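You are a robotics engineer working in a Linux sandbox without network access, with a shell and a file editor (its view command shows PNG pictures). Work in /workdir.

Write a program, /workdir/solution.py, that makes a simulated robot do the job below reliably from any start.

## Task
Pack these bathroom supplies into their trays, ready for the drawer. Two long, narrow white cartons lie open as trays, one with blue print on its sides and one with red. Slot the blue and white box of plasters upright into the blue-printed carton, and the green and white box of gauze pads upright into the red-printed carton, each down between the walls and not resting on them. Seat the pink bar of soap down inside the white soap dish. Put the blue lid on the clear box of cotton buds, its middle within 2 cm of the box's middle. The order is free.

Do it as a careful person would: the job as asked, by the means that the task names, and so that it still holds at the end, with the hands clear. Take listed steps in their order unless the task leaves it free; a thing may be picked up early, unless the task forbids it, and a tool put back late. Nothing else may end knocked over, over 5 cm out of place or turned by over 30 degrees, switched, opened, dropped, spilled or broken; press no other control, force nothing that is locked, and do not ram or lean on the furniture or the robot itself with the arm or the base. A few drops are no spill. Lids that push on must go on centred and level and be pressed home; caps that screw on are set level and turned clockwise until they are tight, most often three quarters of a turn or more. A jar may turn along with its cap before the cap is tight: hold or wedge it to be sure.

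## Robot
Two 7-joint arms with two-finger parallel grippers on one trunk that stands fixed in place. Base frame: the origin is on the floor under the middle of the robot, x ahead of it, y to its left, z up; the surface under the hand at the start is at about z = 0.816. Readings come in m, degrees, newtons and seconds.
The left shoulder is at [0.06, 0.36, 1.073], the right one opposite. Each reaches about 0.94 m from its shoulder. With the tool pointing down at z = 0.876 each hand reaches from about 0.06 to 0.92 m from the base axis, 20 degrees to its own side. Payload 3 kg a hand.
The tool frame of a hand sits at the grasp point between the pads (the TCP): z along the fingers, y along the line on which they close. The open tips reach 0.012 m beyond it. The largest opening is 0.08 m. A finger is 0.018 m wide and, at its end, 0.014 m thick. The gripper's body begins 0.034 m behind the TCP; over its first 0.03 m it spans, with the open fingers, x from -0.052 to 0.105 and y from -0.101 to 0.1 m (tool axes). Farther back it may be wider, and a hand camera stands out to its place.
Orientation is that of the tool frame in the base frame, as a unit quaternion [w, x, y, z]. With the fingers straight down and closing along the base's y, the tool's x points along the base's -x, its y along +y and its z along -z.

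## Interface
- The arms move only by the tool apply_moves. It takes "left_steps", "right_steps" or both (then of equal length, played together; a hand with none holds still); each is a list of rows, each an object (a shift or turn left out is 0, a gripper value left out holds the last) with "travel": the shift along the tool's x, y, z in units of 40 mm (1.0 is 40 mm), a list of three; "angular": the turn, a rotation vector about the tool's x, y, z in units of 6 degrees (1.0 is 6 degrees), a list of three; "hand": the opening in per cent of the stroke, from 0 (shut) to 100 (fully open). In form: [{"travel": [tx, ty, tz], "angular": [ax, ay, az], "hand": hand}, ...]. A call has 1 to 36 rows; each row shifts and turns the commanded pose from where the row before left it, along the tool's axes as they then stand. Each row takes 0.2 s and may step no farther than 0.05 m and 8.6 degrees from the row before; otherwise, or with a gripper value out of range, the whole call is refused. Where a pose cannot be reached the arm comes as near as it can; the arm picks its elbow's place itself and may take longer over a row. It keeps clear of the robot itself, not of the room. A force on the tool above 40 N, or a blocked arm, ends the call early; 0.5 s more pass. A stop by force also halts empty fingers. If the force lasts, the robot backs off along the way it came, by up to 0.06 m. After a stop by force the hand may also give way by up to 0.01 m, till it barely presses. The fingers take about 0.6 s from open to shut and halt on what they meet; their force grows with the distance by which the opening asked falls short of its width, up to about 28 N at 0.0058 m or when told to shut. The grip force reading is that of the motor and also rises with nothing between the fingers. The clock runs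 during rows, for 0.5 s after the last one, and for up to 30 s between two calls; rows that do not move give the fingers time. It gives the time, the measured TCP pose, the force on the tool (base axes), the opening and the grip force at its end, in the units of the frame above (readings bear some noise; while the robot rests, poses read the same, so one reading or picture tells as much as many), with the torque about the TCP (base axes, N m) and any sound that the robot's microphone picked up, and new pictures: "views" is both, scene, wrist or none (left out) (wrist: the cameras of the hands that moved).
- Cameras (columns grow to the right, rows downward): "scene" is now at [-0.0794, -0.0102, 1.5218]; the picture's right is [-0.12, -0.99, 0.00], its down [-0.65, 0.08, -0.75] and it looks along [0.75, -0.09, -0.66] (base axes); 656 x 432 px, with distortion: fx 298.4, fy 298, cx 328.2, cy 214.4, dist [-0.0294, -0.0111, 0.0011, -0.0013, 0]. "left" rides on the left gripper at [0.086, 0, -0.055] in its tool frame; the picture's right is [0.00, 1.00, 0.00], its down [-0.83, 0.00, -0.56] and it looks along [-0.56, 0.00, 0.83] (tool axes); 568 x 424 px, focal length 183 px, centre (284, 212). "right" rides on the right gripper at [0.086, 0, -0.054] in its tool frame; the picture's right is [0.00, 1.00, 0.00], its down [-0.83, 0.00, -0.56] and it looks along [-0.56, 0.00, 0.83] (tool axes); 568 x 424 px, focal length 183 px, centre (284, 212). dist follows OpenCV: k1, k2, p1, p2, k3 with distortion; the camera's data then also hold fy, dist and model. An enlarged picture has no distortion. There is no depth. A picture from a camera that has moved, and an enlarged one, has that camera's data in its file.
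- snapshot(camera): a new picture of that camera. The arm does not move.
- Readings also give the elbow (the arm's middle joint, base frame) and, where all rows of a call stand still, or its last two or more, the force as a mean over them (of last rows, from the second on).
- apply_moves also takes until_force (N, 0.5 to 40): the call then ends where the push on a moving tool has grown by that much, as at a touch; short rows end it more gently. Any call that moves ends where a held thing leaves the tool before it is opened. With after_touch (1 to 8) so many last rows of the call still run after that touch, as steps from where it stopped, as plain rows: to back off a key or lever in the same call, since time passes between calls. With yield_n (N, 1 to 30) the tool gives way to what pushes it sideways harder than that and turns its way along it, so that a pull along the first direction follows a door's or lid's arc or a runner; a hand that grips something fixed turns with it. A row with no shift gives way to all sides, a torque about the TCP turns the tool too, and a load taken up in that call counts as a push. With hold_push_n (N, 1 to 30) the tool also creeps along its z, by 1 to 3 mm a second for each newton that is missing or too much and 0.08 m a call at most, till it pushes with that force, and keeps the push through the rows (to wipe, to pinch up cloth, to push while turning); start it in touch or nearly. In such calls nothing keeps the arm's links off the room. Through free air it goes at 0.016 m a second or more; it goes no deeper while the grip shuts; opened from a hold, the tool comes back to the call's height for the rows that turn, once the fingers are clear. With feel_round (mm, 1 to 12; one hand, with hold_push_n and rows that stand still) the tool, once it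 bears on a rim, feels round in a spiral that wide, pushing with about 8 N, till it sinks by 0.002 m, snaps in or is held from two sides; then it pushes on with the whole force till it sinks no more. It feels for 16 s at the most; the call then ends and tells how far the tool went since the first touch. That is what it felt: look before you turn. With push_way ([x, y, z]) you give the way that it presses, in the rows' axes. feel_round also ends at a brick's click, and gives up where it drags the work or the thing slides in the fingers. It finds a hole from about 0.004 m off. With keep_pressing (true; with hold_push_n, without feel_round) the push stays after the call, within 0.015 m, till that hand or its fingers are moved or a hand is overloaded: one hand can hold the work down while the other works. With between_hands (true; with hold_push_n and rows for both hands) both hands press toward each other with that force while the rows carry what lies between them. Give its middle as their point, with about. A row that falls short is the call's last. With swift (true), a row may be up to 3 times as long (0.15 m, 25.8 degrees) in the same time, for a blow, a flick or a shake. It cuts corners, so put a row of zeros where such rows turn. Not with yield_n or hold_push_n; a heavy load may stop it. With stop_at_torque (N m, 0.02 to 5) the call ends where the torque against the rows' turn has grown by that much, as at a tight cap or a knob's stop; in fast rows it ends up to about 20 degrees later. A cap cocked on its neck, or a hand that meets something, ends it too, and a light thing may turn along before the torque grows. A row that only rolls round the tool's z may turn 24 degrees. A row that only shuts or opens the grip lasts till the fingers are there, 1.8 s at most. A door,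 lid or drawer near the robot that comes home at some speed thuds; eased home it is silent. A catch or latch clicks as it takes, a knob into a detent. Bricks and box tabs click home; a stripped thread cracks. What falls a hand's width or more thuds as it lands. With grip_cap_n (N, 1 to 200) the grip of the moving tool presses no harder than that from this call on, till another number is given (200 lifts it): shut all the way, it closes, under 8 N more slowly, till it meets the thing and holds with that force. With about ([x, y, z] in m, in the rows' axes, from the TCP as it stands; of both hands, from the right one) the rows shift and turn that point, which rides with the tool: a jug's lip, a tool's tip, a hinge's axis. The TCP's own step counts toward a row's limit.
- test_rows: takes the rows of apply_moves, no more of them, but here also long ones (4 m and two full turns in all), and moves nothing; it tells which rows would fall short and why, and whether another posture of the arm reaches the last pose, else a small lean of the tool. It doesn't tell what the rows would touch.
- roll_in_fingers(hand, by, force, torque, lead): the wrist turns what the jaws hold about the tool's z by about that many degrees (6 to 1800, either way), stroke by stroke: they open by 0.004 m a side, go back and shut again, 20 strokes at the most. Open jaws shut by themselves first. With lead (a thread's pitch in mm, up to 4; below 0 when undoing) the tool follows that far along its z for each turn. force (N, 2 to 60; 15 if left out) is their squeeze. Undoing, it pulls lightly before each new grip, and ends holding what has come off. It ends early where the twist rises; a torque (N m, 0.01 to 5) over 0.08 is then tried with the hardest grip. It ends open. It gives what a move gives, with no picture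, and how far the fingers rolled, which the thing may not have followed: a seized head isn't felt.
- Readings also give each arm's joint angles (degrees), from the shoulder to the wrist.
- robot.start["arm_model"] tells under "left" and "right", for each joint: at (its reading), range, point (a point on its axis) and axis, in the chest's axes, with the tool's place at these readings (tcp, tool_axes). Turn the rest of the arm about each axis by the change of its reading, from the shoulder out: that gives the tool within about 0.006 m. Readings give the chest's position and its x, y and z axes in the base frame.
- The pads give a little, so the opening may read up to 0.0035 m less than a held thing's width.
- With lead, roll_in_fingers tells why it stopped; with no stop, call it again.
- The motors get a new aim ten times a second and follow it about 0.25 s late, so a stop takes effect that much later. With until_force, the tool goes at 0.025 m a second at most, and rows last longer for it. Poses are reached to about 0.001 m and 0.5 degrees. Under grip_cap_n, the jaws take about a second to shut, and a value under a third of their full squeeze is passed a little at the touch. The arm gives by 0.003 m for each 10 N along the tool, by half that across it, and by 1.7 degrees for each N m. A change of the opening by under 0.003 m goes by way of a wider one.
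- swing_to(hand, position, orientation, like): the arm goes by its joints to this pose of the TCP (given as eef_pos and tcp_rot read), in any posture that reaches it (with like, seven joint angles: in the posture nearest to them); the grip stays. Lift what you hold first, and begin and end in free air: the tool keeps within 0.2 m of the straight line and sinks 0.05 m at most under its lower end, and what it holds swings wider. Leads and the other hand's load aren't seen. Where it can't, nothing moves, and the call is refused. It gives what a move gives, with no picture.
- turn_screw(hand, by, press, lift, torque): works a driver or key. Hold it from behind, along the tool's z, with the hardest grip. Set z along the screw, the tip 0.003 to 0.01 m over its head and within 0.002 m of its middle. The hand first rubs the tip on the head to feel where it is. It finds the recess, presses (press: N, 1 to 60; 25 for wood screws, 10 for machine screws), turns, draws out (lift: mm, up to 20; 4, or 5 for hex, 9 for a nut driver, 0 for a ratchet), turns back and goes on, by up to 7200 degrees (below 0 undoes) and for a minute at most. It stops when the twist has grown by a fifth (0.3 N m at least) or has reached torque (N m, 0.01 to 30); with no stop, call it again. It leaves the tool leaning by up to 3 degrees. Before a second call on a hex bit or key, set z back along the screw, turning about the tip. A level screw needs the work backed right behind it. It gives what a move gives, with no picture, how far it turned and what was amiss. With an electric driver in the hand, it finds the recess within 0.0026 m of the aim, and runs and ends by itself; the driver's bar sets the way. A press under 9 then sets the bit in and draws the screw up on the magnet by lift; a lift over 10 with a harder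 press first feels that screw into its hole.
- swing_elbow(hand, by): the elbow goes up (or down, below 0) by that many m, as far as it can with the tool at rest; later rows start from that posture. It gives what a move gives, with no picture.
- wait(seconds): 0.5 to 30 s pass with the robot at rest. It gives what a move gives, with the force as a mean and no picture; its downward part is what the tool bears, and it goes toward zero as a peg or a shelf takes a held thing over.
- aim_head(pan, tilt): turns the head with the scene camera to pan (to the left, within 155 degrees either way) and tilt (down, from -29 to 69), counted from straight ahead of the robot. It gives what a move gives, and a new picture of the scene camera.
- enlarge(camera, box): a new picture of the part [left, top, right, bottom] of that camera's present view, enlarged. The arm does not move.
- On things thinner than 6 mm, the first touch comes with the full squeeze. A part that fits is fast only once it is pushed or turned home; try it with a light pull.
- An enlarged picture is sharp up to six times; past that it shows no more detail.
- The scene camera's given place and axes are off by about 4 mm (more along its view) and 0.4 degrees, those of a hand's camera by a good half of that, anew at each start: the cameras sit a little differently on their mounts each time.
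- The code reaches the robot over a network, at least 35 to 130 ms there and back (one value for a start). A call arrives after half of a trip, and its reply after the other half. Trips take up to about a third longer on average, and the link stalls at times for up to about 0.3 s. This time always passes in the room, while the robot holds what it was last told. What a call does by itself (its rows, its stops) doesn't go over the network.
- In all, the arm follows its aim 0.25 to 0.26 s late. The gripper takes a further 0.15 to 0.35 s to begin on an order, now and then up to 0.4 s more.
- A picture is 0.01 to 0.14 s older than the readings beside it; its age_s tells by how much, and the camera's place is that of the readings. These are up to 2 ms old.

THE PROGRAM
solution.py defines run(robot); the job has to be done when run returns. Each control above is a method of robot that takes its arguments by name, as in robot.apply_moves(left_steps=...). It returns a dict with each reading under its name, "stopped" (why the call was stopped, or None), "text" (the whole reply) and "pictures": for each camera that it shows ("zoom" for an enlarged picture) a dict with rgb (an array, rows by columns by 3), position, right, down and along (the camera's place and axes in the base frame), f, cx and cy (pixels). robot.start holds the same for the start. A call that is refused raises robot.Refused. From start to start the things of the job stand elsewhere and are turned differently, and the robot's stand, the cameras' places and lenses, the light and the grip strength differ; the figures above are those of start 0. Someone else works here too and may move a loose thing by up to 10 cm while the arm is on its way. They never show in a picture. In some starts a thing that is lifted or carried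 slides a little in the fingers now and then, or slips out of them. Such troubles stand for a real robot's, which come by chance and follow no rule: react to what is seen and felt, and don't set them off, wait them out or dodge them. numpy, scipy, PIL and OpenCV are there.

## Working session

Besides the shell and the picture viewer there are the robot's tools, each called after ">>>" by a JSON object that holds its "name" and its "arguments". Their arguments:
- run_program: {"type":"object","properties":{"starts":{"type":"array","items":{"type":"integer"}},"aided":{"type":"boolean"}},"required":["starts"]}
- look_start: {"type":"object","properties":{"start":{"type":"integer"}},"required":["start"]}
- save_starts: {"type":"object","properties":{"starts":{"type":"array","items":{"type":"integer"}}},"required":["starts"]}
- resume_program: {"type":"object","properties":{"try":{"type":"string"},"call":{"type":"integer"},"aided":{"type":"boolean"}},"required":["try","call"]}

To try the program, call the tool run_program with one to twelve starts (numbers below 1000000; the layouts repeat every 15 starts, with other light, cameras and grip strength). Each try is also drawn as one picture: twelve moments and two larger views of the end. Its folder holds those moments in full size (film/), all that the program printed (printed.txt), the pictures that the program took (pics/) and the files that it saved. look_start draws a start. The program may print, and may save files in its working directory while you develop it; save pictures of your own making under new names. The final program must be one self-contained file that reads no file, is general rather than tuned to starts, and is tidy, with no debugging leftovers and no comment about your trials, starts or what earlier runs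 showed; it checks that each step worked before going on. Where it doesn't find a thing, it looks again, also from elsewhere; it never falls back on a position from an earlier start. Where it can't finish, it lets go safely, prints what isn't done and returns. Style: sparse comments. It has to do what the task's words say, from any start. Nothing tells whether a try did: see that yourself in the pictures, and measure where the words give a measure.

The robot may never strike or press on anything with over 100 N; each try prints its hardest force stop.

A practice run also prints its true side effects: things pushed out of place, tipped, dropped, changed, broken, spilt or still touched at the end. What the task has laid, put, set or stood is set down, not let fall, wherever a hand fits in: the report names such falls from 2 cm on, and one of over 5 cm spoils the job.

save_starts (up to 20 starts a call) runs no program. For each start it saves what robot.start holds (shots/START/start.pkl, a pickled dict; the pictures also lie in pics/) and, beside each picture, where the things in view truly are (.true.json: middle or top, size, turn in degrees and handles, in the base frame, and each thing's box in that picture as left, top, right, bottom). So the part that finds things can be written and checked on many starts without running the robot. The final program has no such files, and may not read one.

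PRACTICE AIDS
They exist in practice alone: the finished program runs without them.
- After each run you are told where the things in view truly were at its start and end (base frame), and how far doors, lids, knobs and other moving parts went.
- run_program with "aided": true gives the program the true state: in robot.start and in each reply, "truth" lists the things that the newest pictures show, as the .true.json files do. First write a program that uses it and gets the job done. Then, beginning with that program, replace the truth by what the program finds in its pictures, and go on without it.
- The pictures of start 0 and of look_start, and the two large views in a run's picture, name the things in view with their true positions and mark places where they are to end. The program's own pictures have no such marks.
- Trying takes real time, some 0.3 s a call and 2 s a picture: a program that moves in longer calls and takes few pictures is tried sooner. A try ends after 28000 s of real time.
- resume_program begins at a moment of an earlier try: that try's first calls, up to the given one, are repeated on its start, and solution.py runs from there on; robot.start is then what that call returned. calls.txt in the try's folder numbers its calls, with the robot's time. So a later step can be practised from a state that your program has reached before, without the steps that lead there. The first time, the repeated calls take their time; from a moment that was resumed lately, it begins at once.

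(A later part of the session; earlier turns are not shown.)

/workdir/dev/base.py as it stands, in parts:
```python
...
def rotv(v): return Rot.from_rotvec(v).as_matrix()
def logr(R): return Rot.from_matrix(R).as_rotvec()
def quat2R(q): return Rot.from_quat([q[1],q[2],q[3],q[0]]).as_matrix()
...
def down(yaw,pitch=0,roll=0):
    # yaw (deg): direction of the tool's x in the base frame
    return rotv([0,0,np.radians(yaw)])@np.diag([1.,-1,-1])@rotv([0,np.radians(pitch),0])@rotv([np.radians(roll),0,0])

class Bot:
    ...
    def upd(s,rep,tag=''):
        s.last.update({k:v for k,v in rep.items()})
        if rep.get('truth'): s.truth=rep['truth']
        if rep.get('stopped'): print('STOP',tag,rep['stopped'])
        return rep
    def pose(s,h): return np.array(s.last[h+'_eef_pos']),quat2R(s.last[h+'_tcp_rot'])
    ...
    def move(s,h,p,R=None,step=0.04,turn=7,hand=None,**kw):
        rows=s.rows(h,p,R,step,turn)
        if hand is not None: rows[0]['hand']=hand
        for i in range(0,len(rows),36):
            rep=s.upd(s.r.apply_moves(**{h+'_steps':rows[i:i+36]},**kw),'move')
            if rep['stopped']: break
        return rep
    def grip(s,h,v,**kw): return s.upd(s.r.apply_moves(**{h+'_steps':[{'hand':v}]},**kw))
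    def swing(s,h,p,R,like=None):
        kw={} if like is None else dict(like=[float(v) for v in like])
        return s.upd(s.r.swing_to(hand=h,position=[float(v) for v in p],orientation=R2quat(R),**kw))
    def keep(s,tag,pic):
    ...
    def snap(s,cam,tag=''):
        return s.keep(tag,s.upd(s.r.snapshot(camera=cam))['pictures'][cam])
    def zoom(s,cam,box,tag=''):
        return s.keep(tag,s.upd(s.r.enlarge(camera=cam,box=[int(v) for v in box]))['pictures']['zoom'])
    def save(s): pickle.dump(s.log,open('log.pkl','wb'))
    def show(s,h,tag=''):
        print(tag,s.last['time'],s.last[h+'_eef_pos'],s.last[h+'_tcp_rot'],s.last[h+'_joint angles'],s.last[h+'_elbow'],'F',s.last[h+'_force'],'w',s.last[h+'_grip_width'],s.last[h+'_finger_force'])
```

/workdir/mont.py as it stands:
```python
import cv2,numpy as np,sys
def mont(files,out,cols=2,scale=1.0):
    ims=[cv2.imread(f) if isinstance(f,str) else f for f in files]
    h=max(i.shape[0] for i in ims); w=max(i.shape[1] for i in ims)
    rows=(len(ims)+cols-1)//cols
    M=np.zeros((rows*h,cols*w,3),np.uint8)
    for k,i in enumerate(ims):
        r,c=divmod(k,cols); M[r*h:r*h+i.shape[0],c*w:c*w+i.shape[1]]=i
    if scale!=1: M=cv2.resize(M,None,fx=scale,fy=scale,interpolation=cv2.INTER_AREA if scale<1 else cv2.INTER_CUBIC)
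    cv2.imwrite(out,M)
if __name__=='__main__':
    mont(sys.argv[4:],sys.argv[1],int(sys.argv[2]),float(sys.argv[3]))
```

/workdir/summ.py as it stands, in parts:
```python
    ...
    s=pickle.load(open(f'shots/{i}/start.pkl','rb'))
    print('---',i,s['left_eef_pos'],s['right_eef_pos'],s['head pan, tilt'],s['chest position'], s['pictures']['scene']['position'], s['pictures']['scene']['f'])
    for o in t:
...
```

>>> {"name": "run_program", "arguments": {"starts": [0]}}

```text
start 0: the program ran to its end; ended at 27 s after 20 calls; force stops 0; side effects: none; picture: runs/004_start0/film.png
truly, at the start (base frame, m): box of plasters middle [0.396, 0.207, 0.868], turned 69.0 degrees; toothpaste box top [0.47, 0.08, 0.819], turned -90.0 degrees; box of gauze pads middle [0.378, 0.081, 0.868], turned -14.0 degrees; toothpaste box top [0.47, -0.2, 0.819], turned -90.0 degrees; bar of soap middle [0.676, -0.086, 0.831], turned -107.0 degrees; soap dish top [0.824, -0.117, 0.826], turned -63.0 degrees; cotton bud box lid middle [0.325, -0.273, 0.822], turned -90.0 degrees; cotton bud box middle [0.36, -0.08, 0.829], turned -90.0 degrees; toothbrush button middle [0.735, -0.23, 0.906], slid to -0.0 (shut 0.0, open 0.002); electric toothbrush middle [0.75, -0.23, 0.923], turned -90.0 degrees; toothbrush middle [0.58, 0.15, 0.824], turned -95.0 degrees; hairbrush middle [0.596, -0.36, 0.836], turned -96.0 degrees; toothbrush middle [0.65, 0.16, 0.824], turned -86.0 degrees; toothpaste box middle [0.47, 0.08, 0.835], turned -90.0 degrees; toothpaste box middle [0.47, -0.2, 0.835], turned -90.0 degrees; tumbler middle [0.78, 0.23, 0.862], turned -90.0 degrees
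truly, at the end (base frame, m): box of plasters middle [0.396, 0.207, 0.868], turned 69.0 degrees; toothpaste box top [0.47, 0.08, 0.819], turned -90.0 degrees; box of gauze pads middle [0.378, 0.081, 0.868], turned -14.0 degrees; toothpaste box top [0.47, -0.2, 0.819], turned -90.0 degrees; bar of soap middle [0.676, -0.086, 0.831], turned -107.0 degrees; soap dish top [0.824, -0.117, 0.826], turned -63.0 degrees; cotton bud box lid middle [0.325, -0.273, 0.822], turned -90.0 degrees; cotton bud box middle [0.36, -0.08, 0.829], turned -90.0 degrees; toothpaste box middle [0.47, 0.08, 0.835], turned -90.0 degrees; toothbrush middle [0.58, 0.15, 0.824], turned -95.0 degrees; toothbrush middle [0.65, 0.16, 0.824], turned -86.0 degrees
truly, parts that move: toothbrush button slides from 0 (shut) to 2 (open) mm: -0 at the start, -0 to -0 on the way, -0 at the end; hair dryer switch slides from 0 (shut) to 16 (open) mm: 0 at the start, 0 to 0 on the way, 0 at the end
park 2.4 [0.3493, 0.5497, 1.1497] [0.001, 0.001, 1.0, -0.002] [-8.7, -41.6, -19.4, 142.8, -12.8, 77.5, -20.7] [-0.0954, 0.3636, 1.3614] F [-0.1, 0.4, 0.0] w 0.0798 0.0
wait 3.5 [0.3495, 0.5497, 1.1497] [0.0, 0.0, 1.0, 0.0] [-8.8, -41.6, -19.2, 142.7, -12.9, 77.5, -20.6] [-0.0954, 0.3636, 1.3614] F [0.0, -0.7, -0.1] w 0.0798 0.1
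wait 4.5 [0.3494, 0.5497, 1.1497] [0.0, 0.0, 1.0, 0.0] [-8.8, -41.6, -19.2, 142.7, -12.9, 77.5, -20.6] [-0.0954, 0.3636, 1.3614] F [0.3, 0.5, -0.1] w 0.0798 0.0
wait 5.6 [0.3494, 0.5497, 1.1497] [0.0, 0.0, 1.0, 0.0] [-8.8, -41.6, -19.2, 142.7, -12.9, 77.5, -20.6] [-0.0954, 0.3636, 1.3614] F [0.2, -0.7, 0.0] w 0.0798 0.0
+0.5mm y 6.4 [0.3495, 0.5497, 1.1497] [0.0, 0.0, 1.0, 0.0] [-8.7, -41.6, -19.2, 142.7, -12.9, 77.5, -20.6] [-0.0954, 0.3636, 1.3614] F [0.0, 0.3, -0.1] w 0.0798 0.0
+0.5mm y 7.2 [0.3497, 0.5508, 1.1496] [0.0, 0.0, 1.0, 0.0] [-8.8, -41.4, -19.3, 142.6, -13.0, 77.5, -20.7] [-0.0925, 0.3637, 1.3616] F [-0.5, 0.1, -0.3] w 0.0798 0.0
+0.5mm y 8.0 [0.3498, 0.5518, 1.1495] [0.0, 0.0, 1.0, 0.0] [-8.8, -41.3, -19.4, 142.6, -13.0, 77.4, -20.8] [-0.0936, 0.3621, 1.3606] F [0.7, 0.4, 0.2] w 0.0798 0.1
+0.5mm y 8.8 [0.35, 0.5527, 1.1497] [0.0, 0.0, 1.0, 0.0] [-8.8, -41.2, -19.5, 142.5, -13.0, 77.4, -20.9] [-0.0924, 0.3672, 1.3618] F [1.2, -0.4, -0.4] w 0.0798 0.0
zero 9.6 [0.35, 0.5527, 1.1497] [0.0, 0.0, 1.0, 0.0] [-8.8, -41.2, -19.5, 142.5, -13.0, 77.4, -20.9] [-0.0924, 0.3672, 1.3618] F [-0.5, 0.1, 0.3] w 0.0798 0.0
again 10.4 [0.3495, 0.5498, 1.1496] [0.0, 0.0, 1.0, 0.0] [-8.8, -41.6, -19.2, 142.7, -12.9, 77.5, -20.6] [-0.0929, 0.3666, 1.3626] F [0.2, -0.1, 0.0] w 0.0798 0.1
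again 11.1 [0.3496, 0.5498, 1.1507] [0.0, 0.0, 1.0, 0.0] [-8.8, -41.5, -19.2, 142.6, -12.9, 77.6, -20.6] [-0.0929, 0.3666, 1.3626] F [-0.4, -0.5, -0.9] w 0.0798 0.0
again 11.9 [0.3507, 0.5497, 1.1495] [0.0, 0.0, 1.0, 0.0] [-8.7, -41.4, -19.2, 142.6, -12.9, 77.4, -20.5] [-0.0926, 0.3634, 1.3639] F [0.1, -0.2, 0.7] w 0.0798 0.1
0 16.1 [0.5503, 0.08, 1.2501] [-0.229, 0.08, 0.67, 0.702] [-39.4, 24.1, 76.2, 108.7, 84.7, 60.8, -4.6] [0.2211, -0.3931, 1.3548] F [-0.5, 0.4, -0.1] w 0.08 0.1
90 19.1 [0.5502, 0.08, 1.25] [0.658, -0.531, -0.416, -0.334] [0.7, 8.9, 26.9, 108.9, 98.6, 76.3, 85.8] [0.1784, -0.32, 1.3748] F [-0.5, 0.0, -0.6] w 0.08 0.1
180 26.3 [0.5501, 0.0801, 1.2497] [0.702, -0.668, 0.082, 0.231] [14.7, 8.2, 11.8, 109.0, 100.4, 78.4, -183.8] [0.1776, -0.313, 1.3745] F [0.5, 0.1, 0.0] w 0.08 0.0
```

```bash
cd /workdir; cat > dev/v1.py <<'E'
import sys; sys.path.insert(0,'dev'); sys.path.insert(0,'.')
from base import *; from mont import mont
L=pickle.load(open('runs/004_start0/log.pkl','rb'))
out=[]
for e in L[:3]:
    pic=e['pic']; p=np.array(e['state']['right_eef_pos']); R=quat2R(e['state']['right_tcp_rot'])
    ax=0 if '90' in e['tag'] else 1
    s=2500; zs=np.arange(-0.27,0.03,1/s); us=np.arange(-0.12,0.12,1/s)
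    Z,U=np.meshgrid(zs,us); P=p+Z[...,None]*R[:,2]+U[...,None]*R[:,ax]
    d=P-pic['position']; u=pic['cx']+pic['f']*(d@pic['right'])/(d@pic['along']); v=pic['cy']+pic['f']*(d@pic['down'])/(d@pic['along'])
    im=cv2.remap(pic['rgb'][...,::-1].copy(),(u-.5).astype('f4'),(v-.5).astype('f4'),cv2.INTER_CUBIC)
    for z in np.arange(-0.26,0.03,0.02):
        c=int((z+0.27)*s); cv2.line(im,(c,0),(c,600),(0,200,0) if abs(z)>1e-6 else (0,0,255),1); cv2.putText(im,'%d'%round(z*1000),(c+1,12),0,0.35,(0,0,255))
    for z in np.arange(-0.1,0.11,0.02):
        c=int((z+0.12)*s); cv2.line(im,(0,c),(750,c),(0,200,0) if abs(z)>1e-6 else (0,0,255),1); cv2.putText(im,'%d'%round(z*1000),(1,c-2),0,0.35,(0,0,255))
    out.append(im)
out.append(L[3]['pic']['rgb'][...,::-1])
mont(out,'view/a.png',2)
E
python3 dev/v1.py
```

```text
(no output)
```

View /workdir/view/a.png

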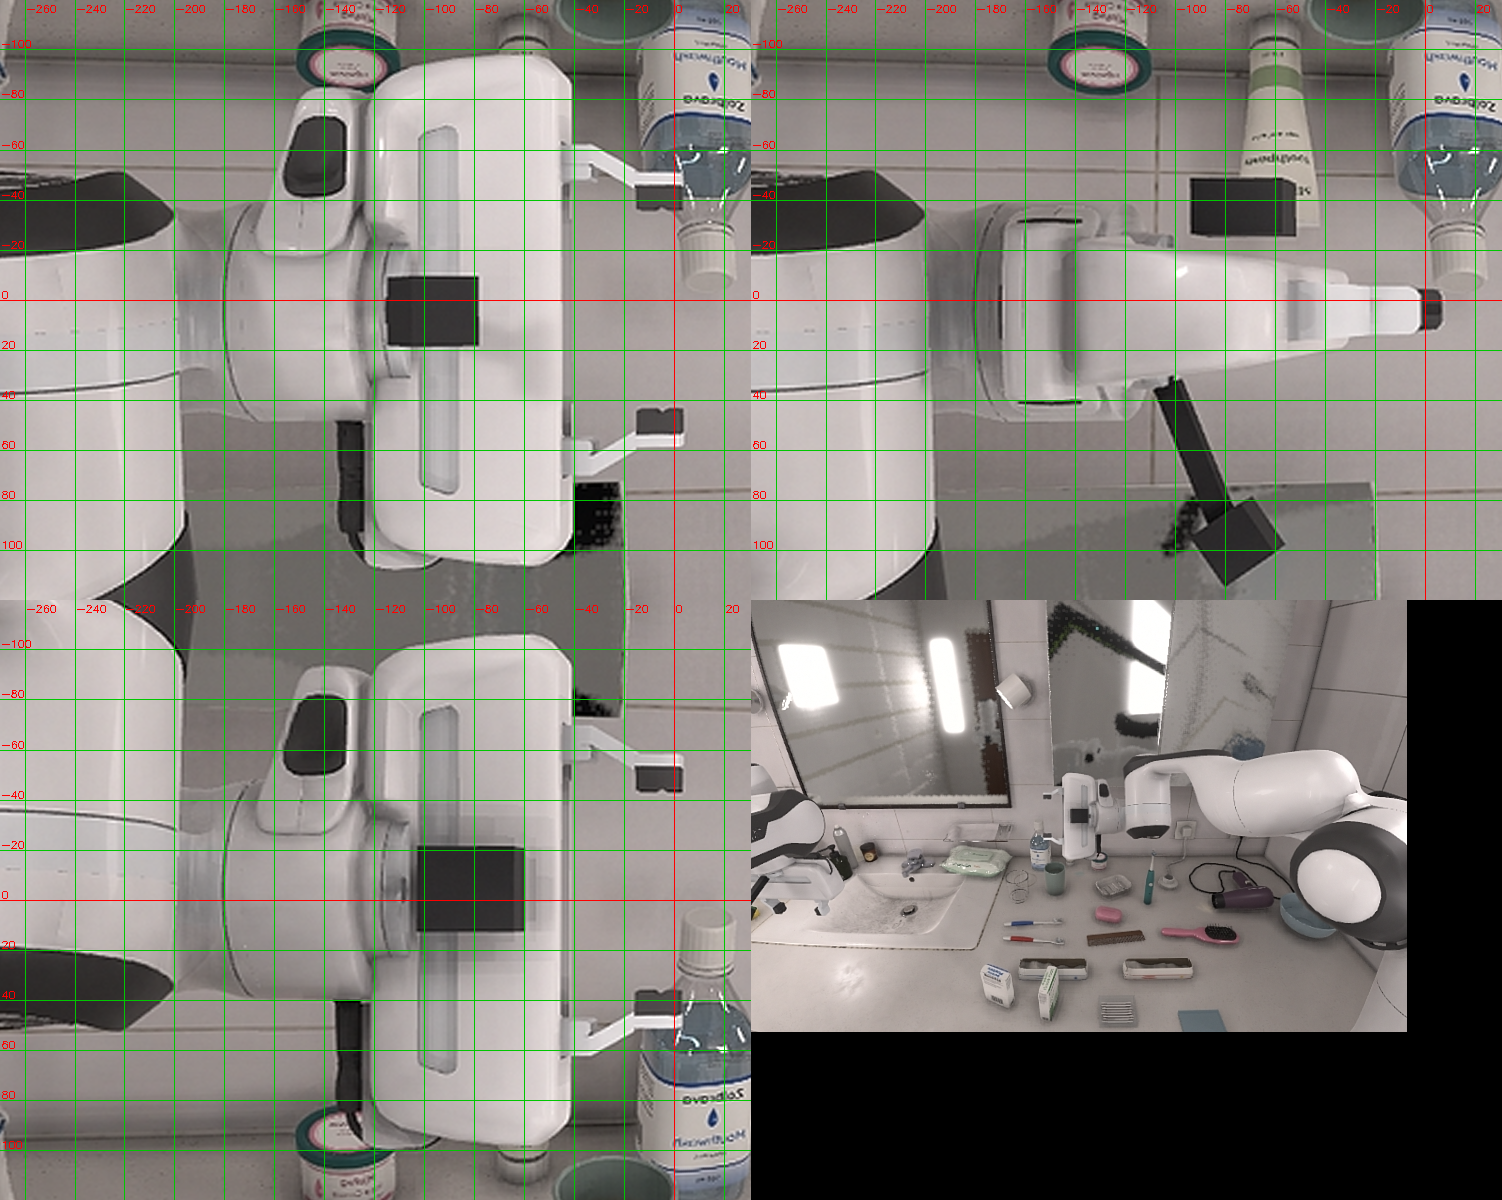

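```bash
cd /workdir; cat > dev/e3.py <<'E'
def T(b,name,k=0):
    c=[o for o in b.truth if o['name']==name and 'centre' in o]
    return c
def near(a,ref): return ref+(a-ref+90)%180-90
def run(robot):
    b=Bot(robot); h='right'
    known={}
    def see(cam='right',tag=''):
        b.snap(cam,tag)
        for o in b.truth:
            if 'centre' not in o: continue
            n=o['name']
            if n=='toothpaste box':
                c=[(np.hypot(*(np.array(known[k]['centre'][:2])-o['centre'][:2])),k) for k in('cb','cr') if k in known]
                if len(c)<2: continue
                n=min(c)[1]
            if n in known and np.linalg.norm(np.array(known[n]['centre'])-o['centre'])>0.003 and n in('cb','cr','cotton bud box','box of plasters','box of gauze pads','cotton bud box lid','bar of soap','soap dish'):
                p,R=b.pose(h); print('   ',tag,'t',b.last['time'],n,o['centre'],o['yaw'],o['tilt'],'rel',(R.T@(o['centre']-p)).round(4))
            known[n]=o
    b.move('left',[0.35,0.55,1.15],down(180))
    b.move(h,[0.45,-0.45,1.15],down(180))
    b.upd(robot.aim_head(pan=-10,tilt=48))
    cs=sorted(T(b,'toothpaste box'),key=lambda o:-o['centre'][1]); known['cb'],known['cr']=cs
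    see('scene','survey')
    for box in ([150,140,330,260],[310,140,490,260],[150,240,330,360],[310,240,490,360]): b.zoom('scene',box,'tile')
    for name,car in (('cotton bud box lid','cotton bud box'),('box of plasters','cb'),('box of gauze pads','cr')):
        lid='lid' in name
        for k in range(2):
            o=known[name]; yaw=near(o['yaw'],225); x,y,_=o['centre']
            b.move(h,[x,y,1.05],down(yaw)); 
            b.move(h,[x,y,0.89 if lid else 0.95],down(yaw),hand=100 if lid else 75); see(tag='pregrasp '+name)
            if known[name]['centre']==o['centre']: break
            b.move(h,[x,y,1.05],down(yaw))
        zg=0.8295 if lid else 0.90
        b.move(h,[x,y,zg],down(yaw),step=0.015); b.show(h,'down')
        b.grip(h,0); b.show(h,'grip'); see(tag='gripped '+name)
        b.move(h,[x,y,1.04],down(yaw),step=0.03); b.show(h,'lifted'); see(tag='lifted '+name)
        for k in range(2):
            c=known[car]; yaw2=near(c['yaw'],yaw if 150<yaw<330 else 240); X,Y,_=c['centre']
            R=down(yaw2)
            b.move(h,np.array([X,Y,1.04])-R[:,0]*0.086,R); see(tag='over '+name)
            if known[car]['centre']==c['centre']: break
        if lid:
            b.move(h,np.array([X,Y,0.97])-R[:,0]*0.086,R); b.zoom(h,[184,20,384,170],'cotton')
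            b.move(h,np.array([X,Y,0.97]),R)
        zp=0.865 if lid else 0.953
        b.move(h,[X,Y,1.04 if not lid else 0.9],R)
        b.move(h,[X,Y,zp],R,step=0.02); see(tag='preplace '+name); b.show(h,'preplace')
        if b.last[h+'_grip_width']<0.01: print('LOST'); continue
        r=b.move(h,[X,Y,zp-0.06],R,step=0.005,until_force=4); b.show(h,'touch'); see(tag='touch '+name)
        if lid:
            r=b.move(h,b.pose(h)[0]-[0,0,0.012],R,step=0.002,until_force=12); b.show(h,'press'); see(tag='press '+name)
        b.grip(h,100 if lid else 60)
        b.move(h,[X,Y,1.05],R,step=0.03); see(tag='after '+name)
    b.save()
E
cat dev/base.py dev/e3.py > solution.py
```

```text
(no output)
```

>>> {"name": "run_program", "arguments": {"starts": [0], "aided": true}}

```text
start 0: the program crashed; ended at 5 s after 3 calls; force stops 0; side effects: none; picture: runs/005_start0/film.png
truly, at the start (base frame, m): box of plasters middle [0.396, 0.207, 0.868], turned 69.0 degrees; toothpaste box top [0.47, 0.08, 0.819], turned -90.0 degrees; box of gauze pads middle [0.378, 0.081, 0.868], turned -14.0 degrees; toothpaste box top [0.47, -0.2, 0.819], turned -90.0 degrees; bar of soap middle [0.676, -0.086, 0.831], turned -107.0 degrees; soap dish top [0.824, -0.117, 0.826], turned -63.0 degrees; cotton bud box lid middle [0.325, -0.273, 0.822], turned -90.0 degrees; cotton bud box middle [0.36, -0.08, 0.829], turned -90.0 degrees; toothbrush button middle [0.735, -0.23, 0.906], slid to -0.0 (shut 0.0, open 0.002); electric toothbrush middle [0.75, -0.23, 0.923], turned -90.0 degrees; toothbrush middle [0.58, 0.15, 0.824], turned -95.0 degrees; hairbrush middle [0.596, -0.36, 0.836], turned -96.0 degrees; toothbrush middle [0.65, 0.16, 0.824], turned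 -86.0 degrees; toothpaste box middle [0.47, 0.08, 0.835], turned -90.0 degrees; toothpaste box middle [0.47, -0.2, 0.835], turned -90.0 degrees; tumbler middle [0.78, 0.23, 0.862], turned -90.0 degrees
truly, at the end (base frame, m): box of plasters middle [0.396, 0.207, 0.868], turned 69.0 degrees; toothpaste box top [0.47, 0.08, 0.819], turned -90.0 degrees; box of gauze pads middle [0.378, 0.081, 0.868], turned -14.0 degrees; toothpaste box top [0.47, -0.2, 0.819], turned -90.0 degrees; bar of soap middle [0.676, -0.086, 0.831], turned -107.0 degrees; soap dish top [0.824, -0.117, 0.826], turned -63.0 degrees; cotton bud box lid middle [0.325, -0.273, 0.822], turned -90.0 degrees; cotton bud box middle [0.36, -0.08, 0.829], turned -90.0 degrees; hairbrush middle [0.596, -0.36, 0.836], turned -96.0 degrees; toothpaste box middle [0.47, -0.2, 0.835], turned -90.0 degrees; hair dryer middle [0.788, -0.549, 0.847], turned -90.0 degrees; toothbrush button middle [0.735, -0.23, 0.906], slid to -0.0 (shut 0.0, open 0.002); small plastic bowl middle [0.625, -0.715, 0.852], turned -90.0 degrees
truly, parts that move: toothbrush button slides from 0 (shut) to 2 (open) mm: -0 at the start, -0 to -0 on the way, -0 at the end; hair dryer switch slides from 0 (shut) to 16 (open) mm: 0 at the start, 0 to 0 on the way, 0 at the end
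Traceback (most recent call last):
  File "solution.py", line 70, in run
    cs=sorted(T(b,'toothpaste box'),key=lambda o:-o['centre'][1]); known['cb'],known['cr']=cs
                                                                   ^^^^^^^^^^^^^^^^^^^^^^^
ValueError: not enough values to unpack (expected 2, got 1)
```

```bash
cd /workdir; python3 - <<'E'
s=open('dev/e3.py').read()
s=s.replace("""    b.move('left',[0.35,0.55,1.15],down(180))
    b.move(h,[0.45,-0.45,1.15],down(180))
    b.upd(robot.aim_head(pan=-10,tilt=48))
    cs=sorted(T(b,'toothpaste box'),key=lambda o:-o['centre'][1]); known['cb'],known['cr']=cs
""","""    cs=T(b,'toothpaste box')
    for o in b.truth:
        if 'centre' in o: known[o['name']]=o
    b.move('left',[0.35,0.55,1.15],down(180))
    b.move(h,[0.5,-0.1,1.15],down(180),views='wrist'); cs+=T(b,'toothpaste box')
    b.move(h,[0.5,-0.5,1.2],down(180))
    b.upd(robot.aim_head(pan=-10,tilt=48)); cs+=T(b,'toothpaste box')
    cs=sorted(cs,key=lambda o:-o['centre'][1]); known['cb'],known['cr']=cs[0],cs[-1]
""")
open('dev/e3.py','w').write(s)
E
cat dev/base.py dev/e3.py > solution.py
```

```text
(no output)
```

>>> {"name": "run_program", "arguments": {"starts": [0], "aided": true}}

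```text
start 0: the program ran to its end; ended at 66 s after 61 calls; force stops 0; side effects: none; picture: runs/006_start0/film.png
truly, at the start (base frame, m): box of plasters middle [0.396, 0.207, 0.868], turned 69.0 degrees; toothpaste box top [0.47, 0.08, 0.819], turned -90.0 degrees; box of gauze pads middle [0.378, 0.081, 0.868], turned -14.0 degrees; toothpaste box top [0.47, -0.2, 0.819], turned -90.0 degrees; bar of soap middle [0.676, -0.086, 0.831], turned -107.0 degrees; soap dish top [0.824, -0.117, 0.826], turned -63.0 degrees; cotton bud box lid middle [0.325, -0.273, 0.822], turned -90.0 degrees; cotton bud box middle [0.36, -0.08, 0.829], turned -90.0 degrees; toothbrush button middle [0.735, -0.23, 0.906], slid to -0.0 (shut 0.0, open 0.002); electric toothbrush middle [0.75, -0.23, 0.923], turned -90.0 degrees; toothbrush middle [0.58, 0.15, 0.824], turned -95.0 degrees; hairbrush middle [0.596, -0.36, 0.836], turned -96.0 degrees; toothbrush middle [0.65, 0.16, 0.824], turned -86.0 degrees; toothpaste box middle [0.47, 0.08, 0.835], turned -90.0 degrees; toothpaste box middle [0.47, -0.2, 0.835], turned -90.0 degrees; tumbler middle [0.78, 0.23, 0.862], turned -90.0 degrees
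truly, at the end (base frame, m): box of plasters middle [0.47, 0.08, 0.871], turned 90.0 degrees; toothpaste box top [0.47, 0.08, 0.819], turned -90.0 degrees; box of gauze pads middle [0.47, -0.202, 0.871], turned -90.0 degrees; toothpaste box top [0.47, -0.2, 0.819], turned -90.0 degrees; bar of soap middle [0.676, -0.086, 0.831], turned -107.0 degrees; soap dish top [0.824, -0.117, 0.826], turned -63.0 degrees; cotton bud box lid middle [0.325, -0.273, 0.822], turned -90.0 degrees; cotton bud box middle [0.36, -0.08, 0.829], turned -90.0 degrees; toothpaste box middle [0.47, -0.2, 0.835], turned -90.0 degrees; cotton bud middle [0.383, -0.08, 0.822], turned -90.0 degrees; cotton bud middle [0.377, -0.079, 0.822], turned -90.0 degrees; cotton bud middle [0.371, -0.082, 0.822], turned -90.0 degrees; cotton bud middle [0.364, -0.08, 0.822], turned -90.0 degrees; comb middle [0.59, -0.1, 0.818], turned -83.0 degrees; cotton bud middle [0.358, -0.079, 0.822], turned -90.0 degrees; cotton bud middle [0.351, -0.082, 0.822], turned -90.0 degrees
truly, parts that move: toothbrush button slides from 0 (shut) to 2 (open) mm: -0 at the start, -0 to -0 on the way, -0 at the end; hair dryer switch slides from 0 (shut) to 16 (open) mm: 0 at the start, 0 to 0 on the way, 0 at the end
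, 94.6, 18.2, 66.2, -20.6] [0.1001, -0.1611, 1.3302] F [0.3, -0.2, -0.3] w 0.025 28.4
    lifted box of plasters t 33.7 box of plasters [0.396, 0.206, 1.009] 69.0 0 rel [ 0.0005 -0.0002  0.0309]
    over box of plasters t 35.2 box of plasters [0.469, 0.165, 1.009] 90.0 1 rel [0.0008 0.0002 0.0308]
    preplace box of plasters t 38.2 box of plasters [0.47, 0.08, 0.922] 90.0 0 rel [0.0006 0.0001 0.0317]
preplace 38.2 [0.47, 0.0806, 0.9537] [0.001, -0.707, 0.707, -0.001] [84.7, 21.6, -40.0, 113.9, 17.7, 50.5, -54.8] [0.1321, -0.1889, 1.3408] F [0.3, 0.1, -0.3] w 0.025 28.2
STOP move stopped in row 13 (right hand): the force on the tool changed by as much as was asked; the commanded pose now lies on the row's line, as far along as the tool got
touch 41.4 [0.4694, 0.0802, 0.9028] [0.001, -0.707, 0.707, -0.001] [83.3, 26.9, -37.9, 115.2, 22.9, 45.2, -58.1] [0.1357, -0.1679, 1.3237] F [-0.3, -0.1, 0.0] w 0.025 28.1
    touch box of plasters t 41.4 box of plasters [0.469, 0.08, 0.872] 90.0 0 rel [0.0002 0.0005 0.0308]
down 50.6 [0.3763, 0.0807, 0.9008] [-0.004, 0.121, 0.993, 0.0] [94.0, 17.7, -39.6, 128.1, 18.2, 39.7, 55.4] [0.0989, -0.198, 1.3555] F [-0.1, 0.8, -0.3] w 0.0597 0.0
grip 52.0 [0.3764, 0.0806, 0.9008] [-0.004, 0.121, 0.993, 0.0] [93.9, 17.7, -39.6, 128.1, 18.2, 39.7, 55.5] [0.0989, -0.198, 1.3555] F [0.0, -0.1, 0.5] w 0.0252 28.1
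lifted 53.9 [0.3773, 0.0802, 1.0402] [0.002, 0.122, 0.993, 0.001] [96.6, 1.2, -42.6, 122.3, 0.8, 56.7, 67.6] [0.1076, -0.287, 1.3896] F [-0.6, 0.0, -0.7] w 0.0252 28.0
    lifted box of gauze pads t 53.9 box of gauze pads [0.379, 0.08, 1.008] -14.0 1 rel [-0.0016  0.0001  0.0322]
    over box of gauze pads t 56.9 box of gauze pads [0.47, -0.287, 1.008] -90.0 1 rel [-0.0015  0.0002  0.0323]
    preplace box of gauze pads t 59.8 box of gauze pads [0.471, -0.201, 0.921] -90.0 1 rel [-0.0013  0.0006  0.0326]
preplace 59.8 [0.4703, -0.1997, 0.9536] [0.002, 0.708, 0.706, 0.001] [47.6, -8.8, -26.5, 147.0, -6.3, 40.8, 116.2] [0.1053, -0.3678, 1.3989] F [-0.3, 0.5, -0.1] w 0.0252 27.8
STOP move stopped in row 12 (right hand): the force on the tool changed by as much as was asked; the commanded pose now lies on the row's line, as far along as the tool got
touch 62.9 [0.4699, -0.1997, 0.904] [-0.002, 0.708, 0.706, -0.001] [47.8, -1.2, -26.6, 148.5, -0.7, 32.7, 112.1] [0.1344, -0.336, 1.3871] F [0.8, -0.4, 1.0] w 0.0252 27.8
    touch box of gauze pads t 62.9 box of gauze pads [0.47, -0.201, 0.872] -90.0 0 rel [-0.0013  0.0002  0.032 ]
```

```bash
cd /workdir; head -22 runs/006_start0/printed.txt | cut -c1-220; cat > dev/vlog.py <<'E'
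import sys,pickle; sys.path.insert(0,'.')
from mont import mont
import cv2
L=pickle.load(open(sys.argv[1]+'/log.pkl','rb'))
if len(sys.argv)<3:
    for i,e in enumerate(L): print(i,e['tag'],end=' | ')
else:
    ims=[]
    for i in sys.argv[4:]:
        e=L[int(i)]; im=e['pic']['rgb'][...,::-1].copy(); cv2.putText(im,f"{i} {e['tag']}",(3,14),0,0.5,(0,255,255)); ims.append(im)
    mont(ims,'view/a.png',int(sys.argv[2]),float(sys.argv[3]))
E
python3 dev/vlog.py runs/006_start0; python3 dev/vlog.py runs/006_start0 3 0.85 5 6 7 9 12 13 16 17 19
```

```text
down 15.5 [0.3251, -0.2732, 0.862] [0.001, 0.708, -0.706, -0.001] [64.9, -30.5, -64.6, 173.6, -55.6, 33.8, -35.8] [0.0734, -0.5064, 1.3637] F [-0.4, 0.1, 0.3] w 0.08 0.1
grip 16.9 [0.3251, -0.2733, 0.8621] [0.0, 0.707, -0.707, -0.001] [64.8, -30.5, -64.6, 173.6, -55.5, 33.8, -35.9] [0.0734, -0.5064, 1.3637] F [-0.5, 0.7, -0.2] w 0.0002 20.7
lifted 18.8 [0.3247, -0.2729, 1.0408] [0.0, 0.707, -0.707, 0.0] [59.3, -62.5, -38.3, 163.6, -34.5, 75.7, -41.2] [-0.0247, -0.603, 1.2747] F [0.1, -0.1, 0.3] w 0.0002 20.7
preplace 25.5 [0.3596, -0.0786, 0.8653] [0.001, -0.706, 0.708, -0.002] [91.9, 1.6, -48.1, 154.4, 2.4, 24.5, -48.2] [0.1198, -0.2936, 1.385] F [-0.2, -0.2, -0.2] w 0.0002 20.2
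LOST
down 30.6 [0.3971, 0.2068, 0.8995] [0.001, -0.565, 0.825, -0.001] [90.3, 36.3, -35.4, 100.7, 25.8, 51.3, -25.1] [0.1085, -0.1179, 1.2899] F [0.4, 0.0, -0.5] w 0.0604 0.0
grip 32.0 [0.3971, 0.2067, 0.8997] [0.001, -0.565, 0.825, -0.001] [90.3, 36.3, -35.4, 100.7, 25.8, 51.3, -25.1] [0.1078, -0.1167, 1.2878] F [-0.6, -0.2, 0.1] w 0.025 28.3
lifted 33.7 [0.3959, 0.2066, 1.0399] [0.001, -0.565, 0.825, -0.001] [94.0, 26.1, -41.3, 94.6, 18.2, 66.2, -20.6] [0.1001, -0.1611, 1.3302] F [0.3, -0.2, -0.3] w 0.025 28.4
    lifted box of plasters t 33.7 box of plasters [0.396, 0.206, 1.009] 69.0 0 rel [ 0.0005 -0.0002  0.0309]
    over box of plasters t 35.2 box of plasters [0.469, 0.165, 1.009] 90.0 1 rel [0.0008 0.0002 0.0308]
    preplace box of plasters t 38.2 box of plasters [0.47, 0.08, 0.922] 90.0 0 rel [0.0006 0.0001 0.0317]
preplace 38.2 [0.47, 0.0806, 0.9537] [0.001, -0.707, 0.707, -0.001] [84.7, 21.6, -40.0, 113.9, 17.7, 50.5, -54.8] [0.1321, -0.1889, 1.3408] F [0.3, 0.1, -0.3] w 0.025 28.2
STOP move stopped in row 13 (right hand): the force on the tool changed by as much as was asked; the commanded pose now lies on the row's line, as far along as the tool got
touch 41.4 [0.4694, 0.0802, 0.9028] [0.001, -0.707, 0.707, -0.001] [83.3, 26.9, -37.9, 115.2, 22.9, 45.2, -58.1] [0.1357, -0.1679, 1.3237] F [-0.3, -0.1, 0.0] w 0.025 28.1
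    touch box of plasters t 41.4 box of plasters [0.469, 0.08, 0.872] 90.0 0 rel [0.0002 0.0005 0.0308]
down 50.6 [0.3763, 0.0807, 0.9008] [-0.004, 0.121, 0.993, 0.0] [94.0, 17.7, -39.6, 128.1, 18.2, 39.7, 55.4] [0.0989, -0.198, 1.3555] F [-0.1, 0.8, -0.3] w 0.0597 0.0
grip 52.0 [0.3764, 0.0806, 0.9008] [-0.004, 0.121, 0.993, 0.0] [93.9, 17.7, -39.6, 128.1, 18.2, 39.7, 55.5] [0.0989, -0.198, 1.3555] F [0.0, -0.1, 0.5] w 0.0252 28.1
lifted 53.9 [0.3773, 0.0802, 1.0402] [0.002, 0.122, 0.993, 0.001] [96.6, 1.2, -42.6, 122.3, 0.8, 56.7, 67.6] [0.1076, -0.287, 1.3896] F [-0.6, 0.0, -0.7] w 0.0252 28.0
    lifted box of gauze pads t 53.9 box of gauze pads [0.379, 0.08, 1.008] -14.0 1 rel [-0.0016  0.0001  0.0322]
    over box of gauze pads t 56.9 box of gauze pads [0.47, -0.287, 1.008] -90.0 1 rel [-0.0015  0.0002  0.0323]
    preplace box of gauze pads t 59.8 box of gauze pads [0.471, -0.201, 0.921] -90.0 1 rel [-0.0013  0.0006  0.0326]
preplace 59.8 [0.4703, -0.1997, 0.9536] [0.002, 0.708, 0.706, 0.001] [47.6, -8.8, -26.5, 147.0, -6.3, 40.8, 116.2] [0.1053, -0.3678, 1.3989] F [-0.3, 0.5, -0.1] w 0.0252 27.8
0 survey | 1 tile | 2 tile | 3 tile | 4 tile | 5 pregrasp cotton bud box lid | 6 gripped cotton bud box lid | 7 lifted cotton bud box lid | 8 over cotton bud box lid | 9 cotton | 10 preplace cotton bud box lid | 11 pregrasp box of plasters | 12 gripped box of plasters | 13 lifted box of plasters | 14 over box of plasters | 15 preplace box of plasters | 16 touch box of plasters | 17 after box of plasters | 18 pregrasp box of gauze pads | 19 gripped box of gauze pads | 20 lifted box of gauze pads | 21 over box of gauze pads | 22 preplace box of gauze pads | 23 touch box of gauze pads | 24 after box of gauze pads | 
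```

View /workdir/view/a.png

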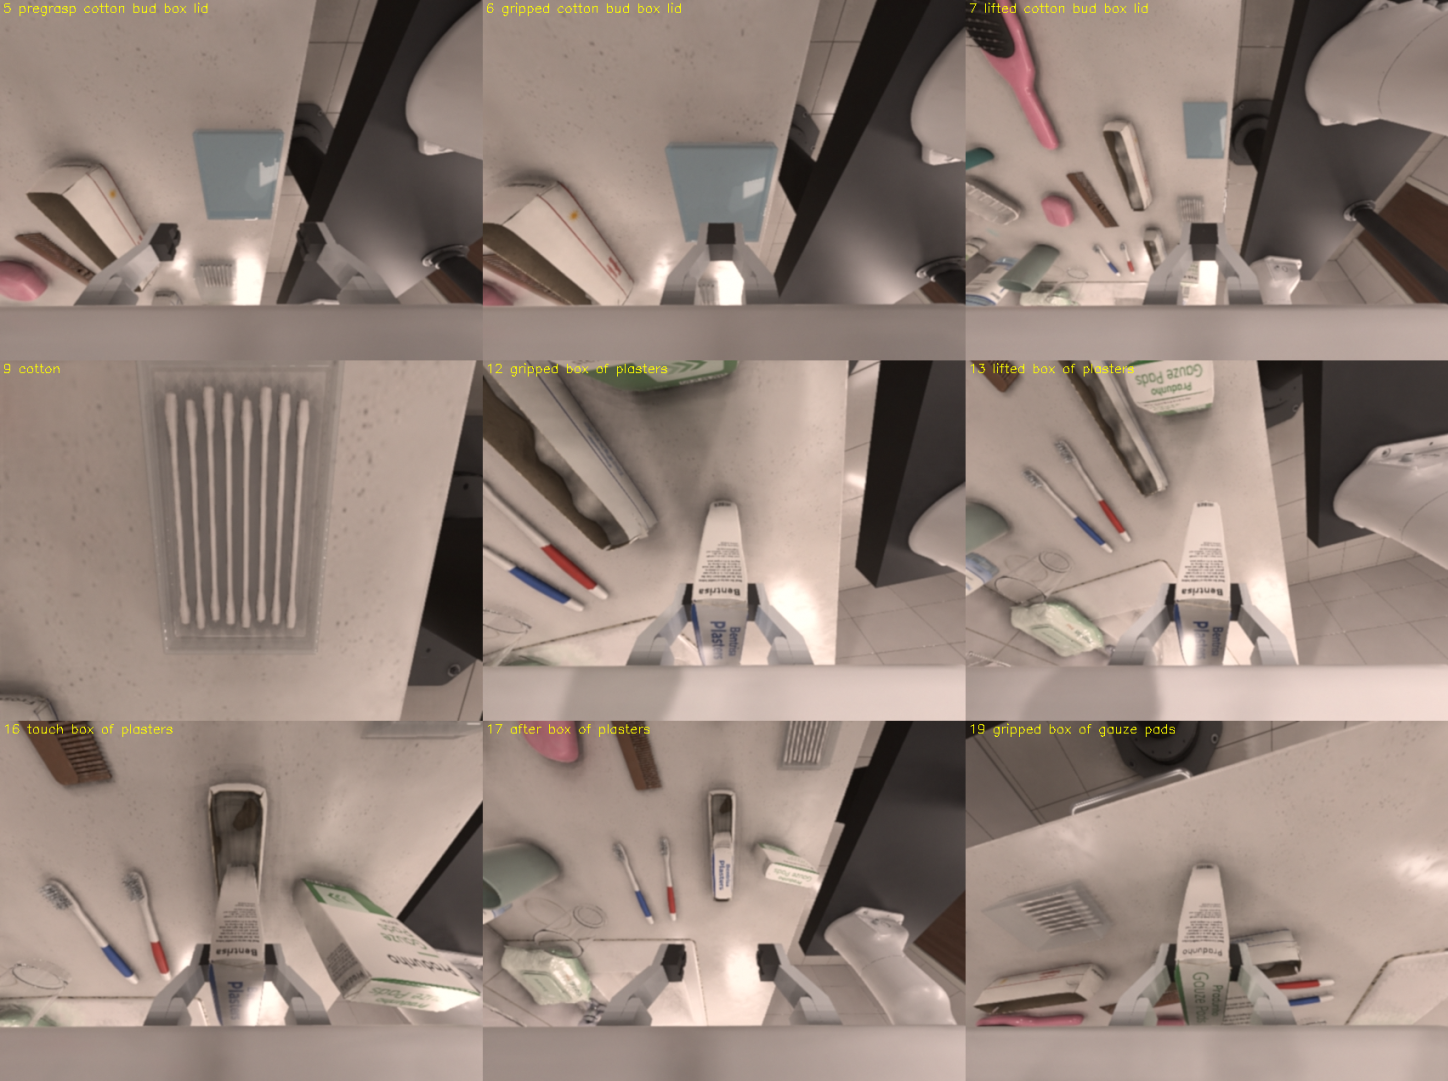

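```bash
cd /workdir; cat > dev/kin.py <<'E'
import numpy as np
from scipy.spatial.transform import Rotation as Rot
def skew(v): return np.array([[0,-v[2],v[1]],[v[2],0,-v[0]],[-v[1],v[0],0.]])
def unit(v): return np.asarray(v,float)/np.linalg.norm(v)
def hand_balls():
    b=[]
    for y in np.linspace(-0.085,0.085,11): b+=[(0,y,-0.051,0.019)]
    for y in np.linspace(-0.078,0.078,7): b+=[(0,y,-0.075,0.026),(0,y,-0.1,0.028)]
    b+=[(-0.038,0,-0.056,0.02),(-0.038,0,-0.075,0.02),(0.089,0,-0.063,0.023),(0.06,0,-0.08,0.012),(0.04,0,-0.088,0.012)]
    b+=[(0,0,-0.13,0.046),(0,0,-0.17,0.047)]
    for x in (-0.015,0.015): b+=[(x,-0.065,-0.138,0.026)]
    b+=[(0,0.065,-0.125,0.015),(0,0.09,-0.115,0.018)]
    return np.array(b)
class Arm:
    def __init__(s,name,start):
        m=start['arm_model'][name]; C=np.array(start['chest axes']).T; c=np.array(start['chest position'])
        s.side=1 if name=='left' else -1
        s.at=np.radians(m['at']); s.lo,s.hi=np.radians(m['range']).T
        s.P=np.array(m['point'])@C.T+c; s.A=np.array([unit(a) for a in m['axis']])@C.T
        s.tcp=C@m['tcp']+c; s.R0=Rot.from_matrix(C@np.array(m['tool_axes']).T).as_matrix()
        s.K=np.array([skew(a) for a in s.A])
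        S,E,W=s.P[0],s.P[3],s.P[5]
        fore=s.A[4]*np.sign(s.A[4]@(W-E)); inn=-s.side*s.A[5]; z=s.R0[:,2]
        b=[(2,S+(s.P[2]-S)*t,0.065) for t in (0.35,0.6,0.85)]
        b+=[(3,E+s.A[3]*t,0.065) for t in (-0.055,0,0.055)]
        b+=[(4,W-fore*t,0.06) for t in (0.38,0.34,0.3,0.26,0.22)]
        b+=[(4,W-fore*t+inn*u,r) for t,u,r in ((0.185,0.03,0.055),(0.15,0.06,0.045),(0.11,0.08,0.042),(0.07,0.088,0.04),(0.035,0.088,0.042),(0,0.083,0.05),(0,0.04,0.055),(0,0,0.053))]
        F=s.tcp-z*0.207
        b+=[(5,F-z*t,0.047) for t in (-0.02,0.01,0.04)]+[(5,(F+W)/2,0.052)]
        b+=[(6,s.tcp+s.R0@h[:3],h[3]) for h in hand_balls()]
        s.link=np.array([x[0] for x in b]); s.C=np.array([x[1] for x in b]); s.r=np.array([x[2] for x in b])
    def frames(s,q):
        d=q-s.at; N=len(q); R=np.broadcast_to(np.eye(3),(N,3,3)); t=np.zeros((N,3)); Rs=[];ts=[]
        for j in range(7):
            M=np.eye(3)+np.sin(d[:,j])[:,None,None]*s.K[j]+(1-np.cos(d[:,j]))[:,None,None]*(s.K[j]@s.K[j])
            R2=R@M; t=t+R@s.P[j]-R2@s.P[j]; R=R2; Rs.append(R); ts.append(t)
        return np.stack(Rs,1),np.stack(ts,1)
    def tool(s,q):
        R,t=s.frames(q); return R[:,6]@s.tcp+t[:,6],R[:,6]@s.R0
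    def balls(s,q):
        R,t=s.frames(q); return np.einsum('nbij,bj->nbi',R[:,s.link],s.C)+t[:,s.link]
    def step(s,q,p,Rg,damp=1e-4,W=None):
        R,t=s.frames(q); pt=R[:,6]@s.tcp+t[:,6]
        a=np.einsum('njik,jk->nji',R,s.A); o=np.einsum('njik,jk->nji',R,s.P)+t
        J=np.concatenate([np.cross(a,pt[:,None]-o),a*0.3],2)
        e=np.concatenate([p-pt,0.3*Rot.from_matrix(Rg@np.swapaxes(R[:,6]@s.R0,1,2)).as_rotvec()],1)
        JW=J if W is None else J*W[:,None]
        dq=(JW@np.linalg.solve(np.swapaxes(J,1,2)@JW+damp*np.eye(6),e[...,None]))[...,0]
        dq/=np.maximum(1,np.abs(dq).max(1,keepdims=True)/0.35)
        return np.clip(q+dq,s.lo,s.hi),np.linalg.norm(e,axis=1)
E
cat > dev/v2.py <<'E'
import sys; sys.path.insert(0,'dev'); sys.path.insert(0,'.')
from base import *; from kin import *; from mont import mont
np.set_printoptions(precision=1,suppress=True,linewidth=200)
st=pickle.load(open('shots/0/start.pkl','rb')); A=Arm('right',st)
def sim(q,p,R,W=None):
    q=np.radians([q]); p0,R0=A.tool(q); w=logr(R0[0].T@R)
    for t in np.linspace(0,1,60)[1:]:
        q,e=A.step(q,p0+(np.array(p)-p0)*t,(R0[0]@rotv(w*t))[None],W=W)
    q,e=A.step(q,np.array([p]),R[None]); return np.degrees(q[0])
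seq=[([0.5,-0.1,1.12],down(180),[15.2,-8.4,14.7,120.6,2.1,67.6,29.1]),([0.5,-0.1,1.12],down(90),[9.3,-8.9,20.1,120.8,3.5,67.5,117.8]),([0.5,-0.1,1.12],down(135),[12.3,-8.5,17.6,120.4,2.4,68.0,73.3]),([0.5,-0.1,1.12],down(270),[20.5,-8.3,9.6,120.6,1.7,67.7,-60.5]),([0.5,-0.1,1.12],down(180,-45),[-14.7,-31.3,47.0,149.2,-8.7,14.7,43.7]),([0.5,-0.1,1.12],down(180),[-4.0,-9.9,32.9,120.7,5.3,67.6,26.4]),(None,None,[-58.8,-44.7,71.3,117.7,42.0,82.3,-1.1]),([0.55,-0.1,1.08],down(180),[-72.3,-42.8,83.8,112.7,43.6,77.9,-2.4]),(None,None,[-44.9,-58.0,47.0,146.4,38.7,83.0,-20.7]),([0.72,-0.1,1.1],down(180),[-117.9,-48.8,111.5,69.2,44.3,88.7,1.4])]
q=st['right_joint angles']
for p,R,qm in seq:
    if p is not None: print(sim(q,p,R)-qm, (A.tool(np.radians([qm]))[0][0]-p)*1000)
    q=qm
ims=[]
for run,i in(('003',5),('003',-1),('004',3),('006',0)):
    e=pickle.load(open(f'runs/{run}_start0/log.pkl','rb'))[i]; pic=e['pic']; im=pic['rgb'][...,::-1].copy()
    for h in('left','right'):
        a=Arm(h,st); B=a.balls(np.radians([e['state'][h+'_joint angles']]))[0]
        for c,r in zip(B,a.r):
            d=c-pic['position']; z=d@pic['along']
            if z<0.1: continue
            x,y=d@pic['right']/z,d@pic['down']/z; k=1+pic['dist'][0]*(x*x+y*y)+pic['dist'][1]*(x*x+y*y)**2
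            cv2.circle(im,(int(pic['cx']+pic['f']*x*k),int(pic['cy']+pic['f']*y*k)),int(pic['f']*r/z),(0,160,0),1)
    ims.append(im)
mont(ims,'view/a.png',2)
E
python3 dev/v2.py
```

```text
[ 0.1 -0.1 -0.1  0.1  0.2 -0.1 -0.3] [ 0.2  0.2 -0.2]
[ 0.1  0.1 -0.  -0.1 -0.3  0.1  0.3] [-0.1 -0.5  0.2]
[-0.  -0.1 -0.2  0.3  0.4 -0.4  0.1] [-0.7  0.8  0.6]
[ 0.1 -0.  -0.1  0.1 -0.2 -0.2 -0.1] [-0.5  0.4  0.2]
[-0.3 -0.1  0.3  0.   0.8 -0.1 -0.9] [-0.1 -0.1  0.4]
[-0.8 -0.   0.5 -0.1  0.6  0.2 -0.4] [-0.2  0.5  0. ]
[ 0.8  0.2 -0.5  0.5 -0.1 -0.5  0.1] [ 1.5  0.  -1. ]
[ 0.4 -0.4 -1.   0.6  0.9 -0.  -0.4] [-0.2  2.5  1.1]
```

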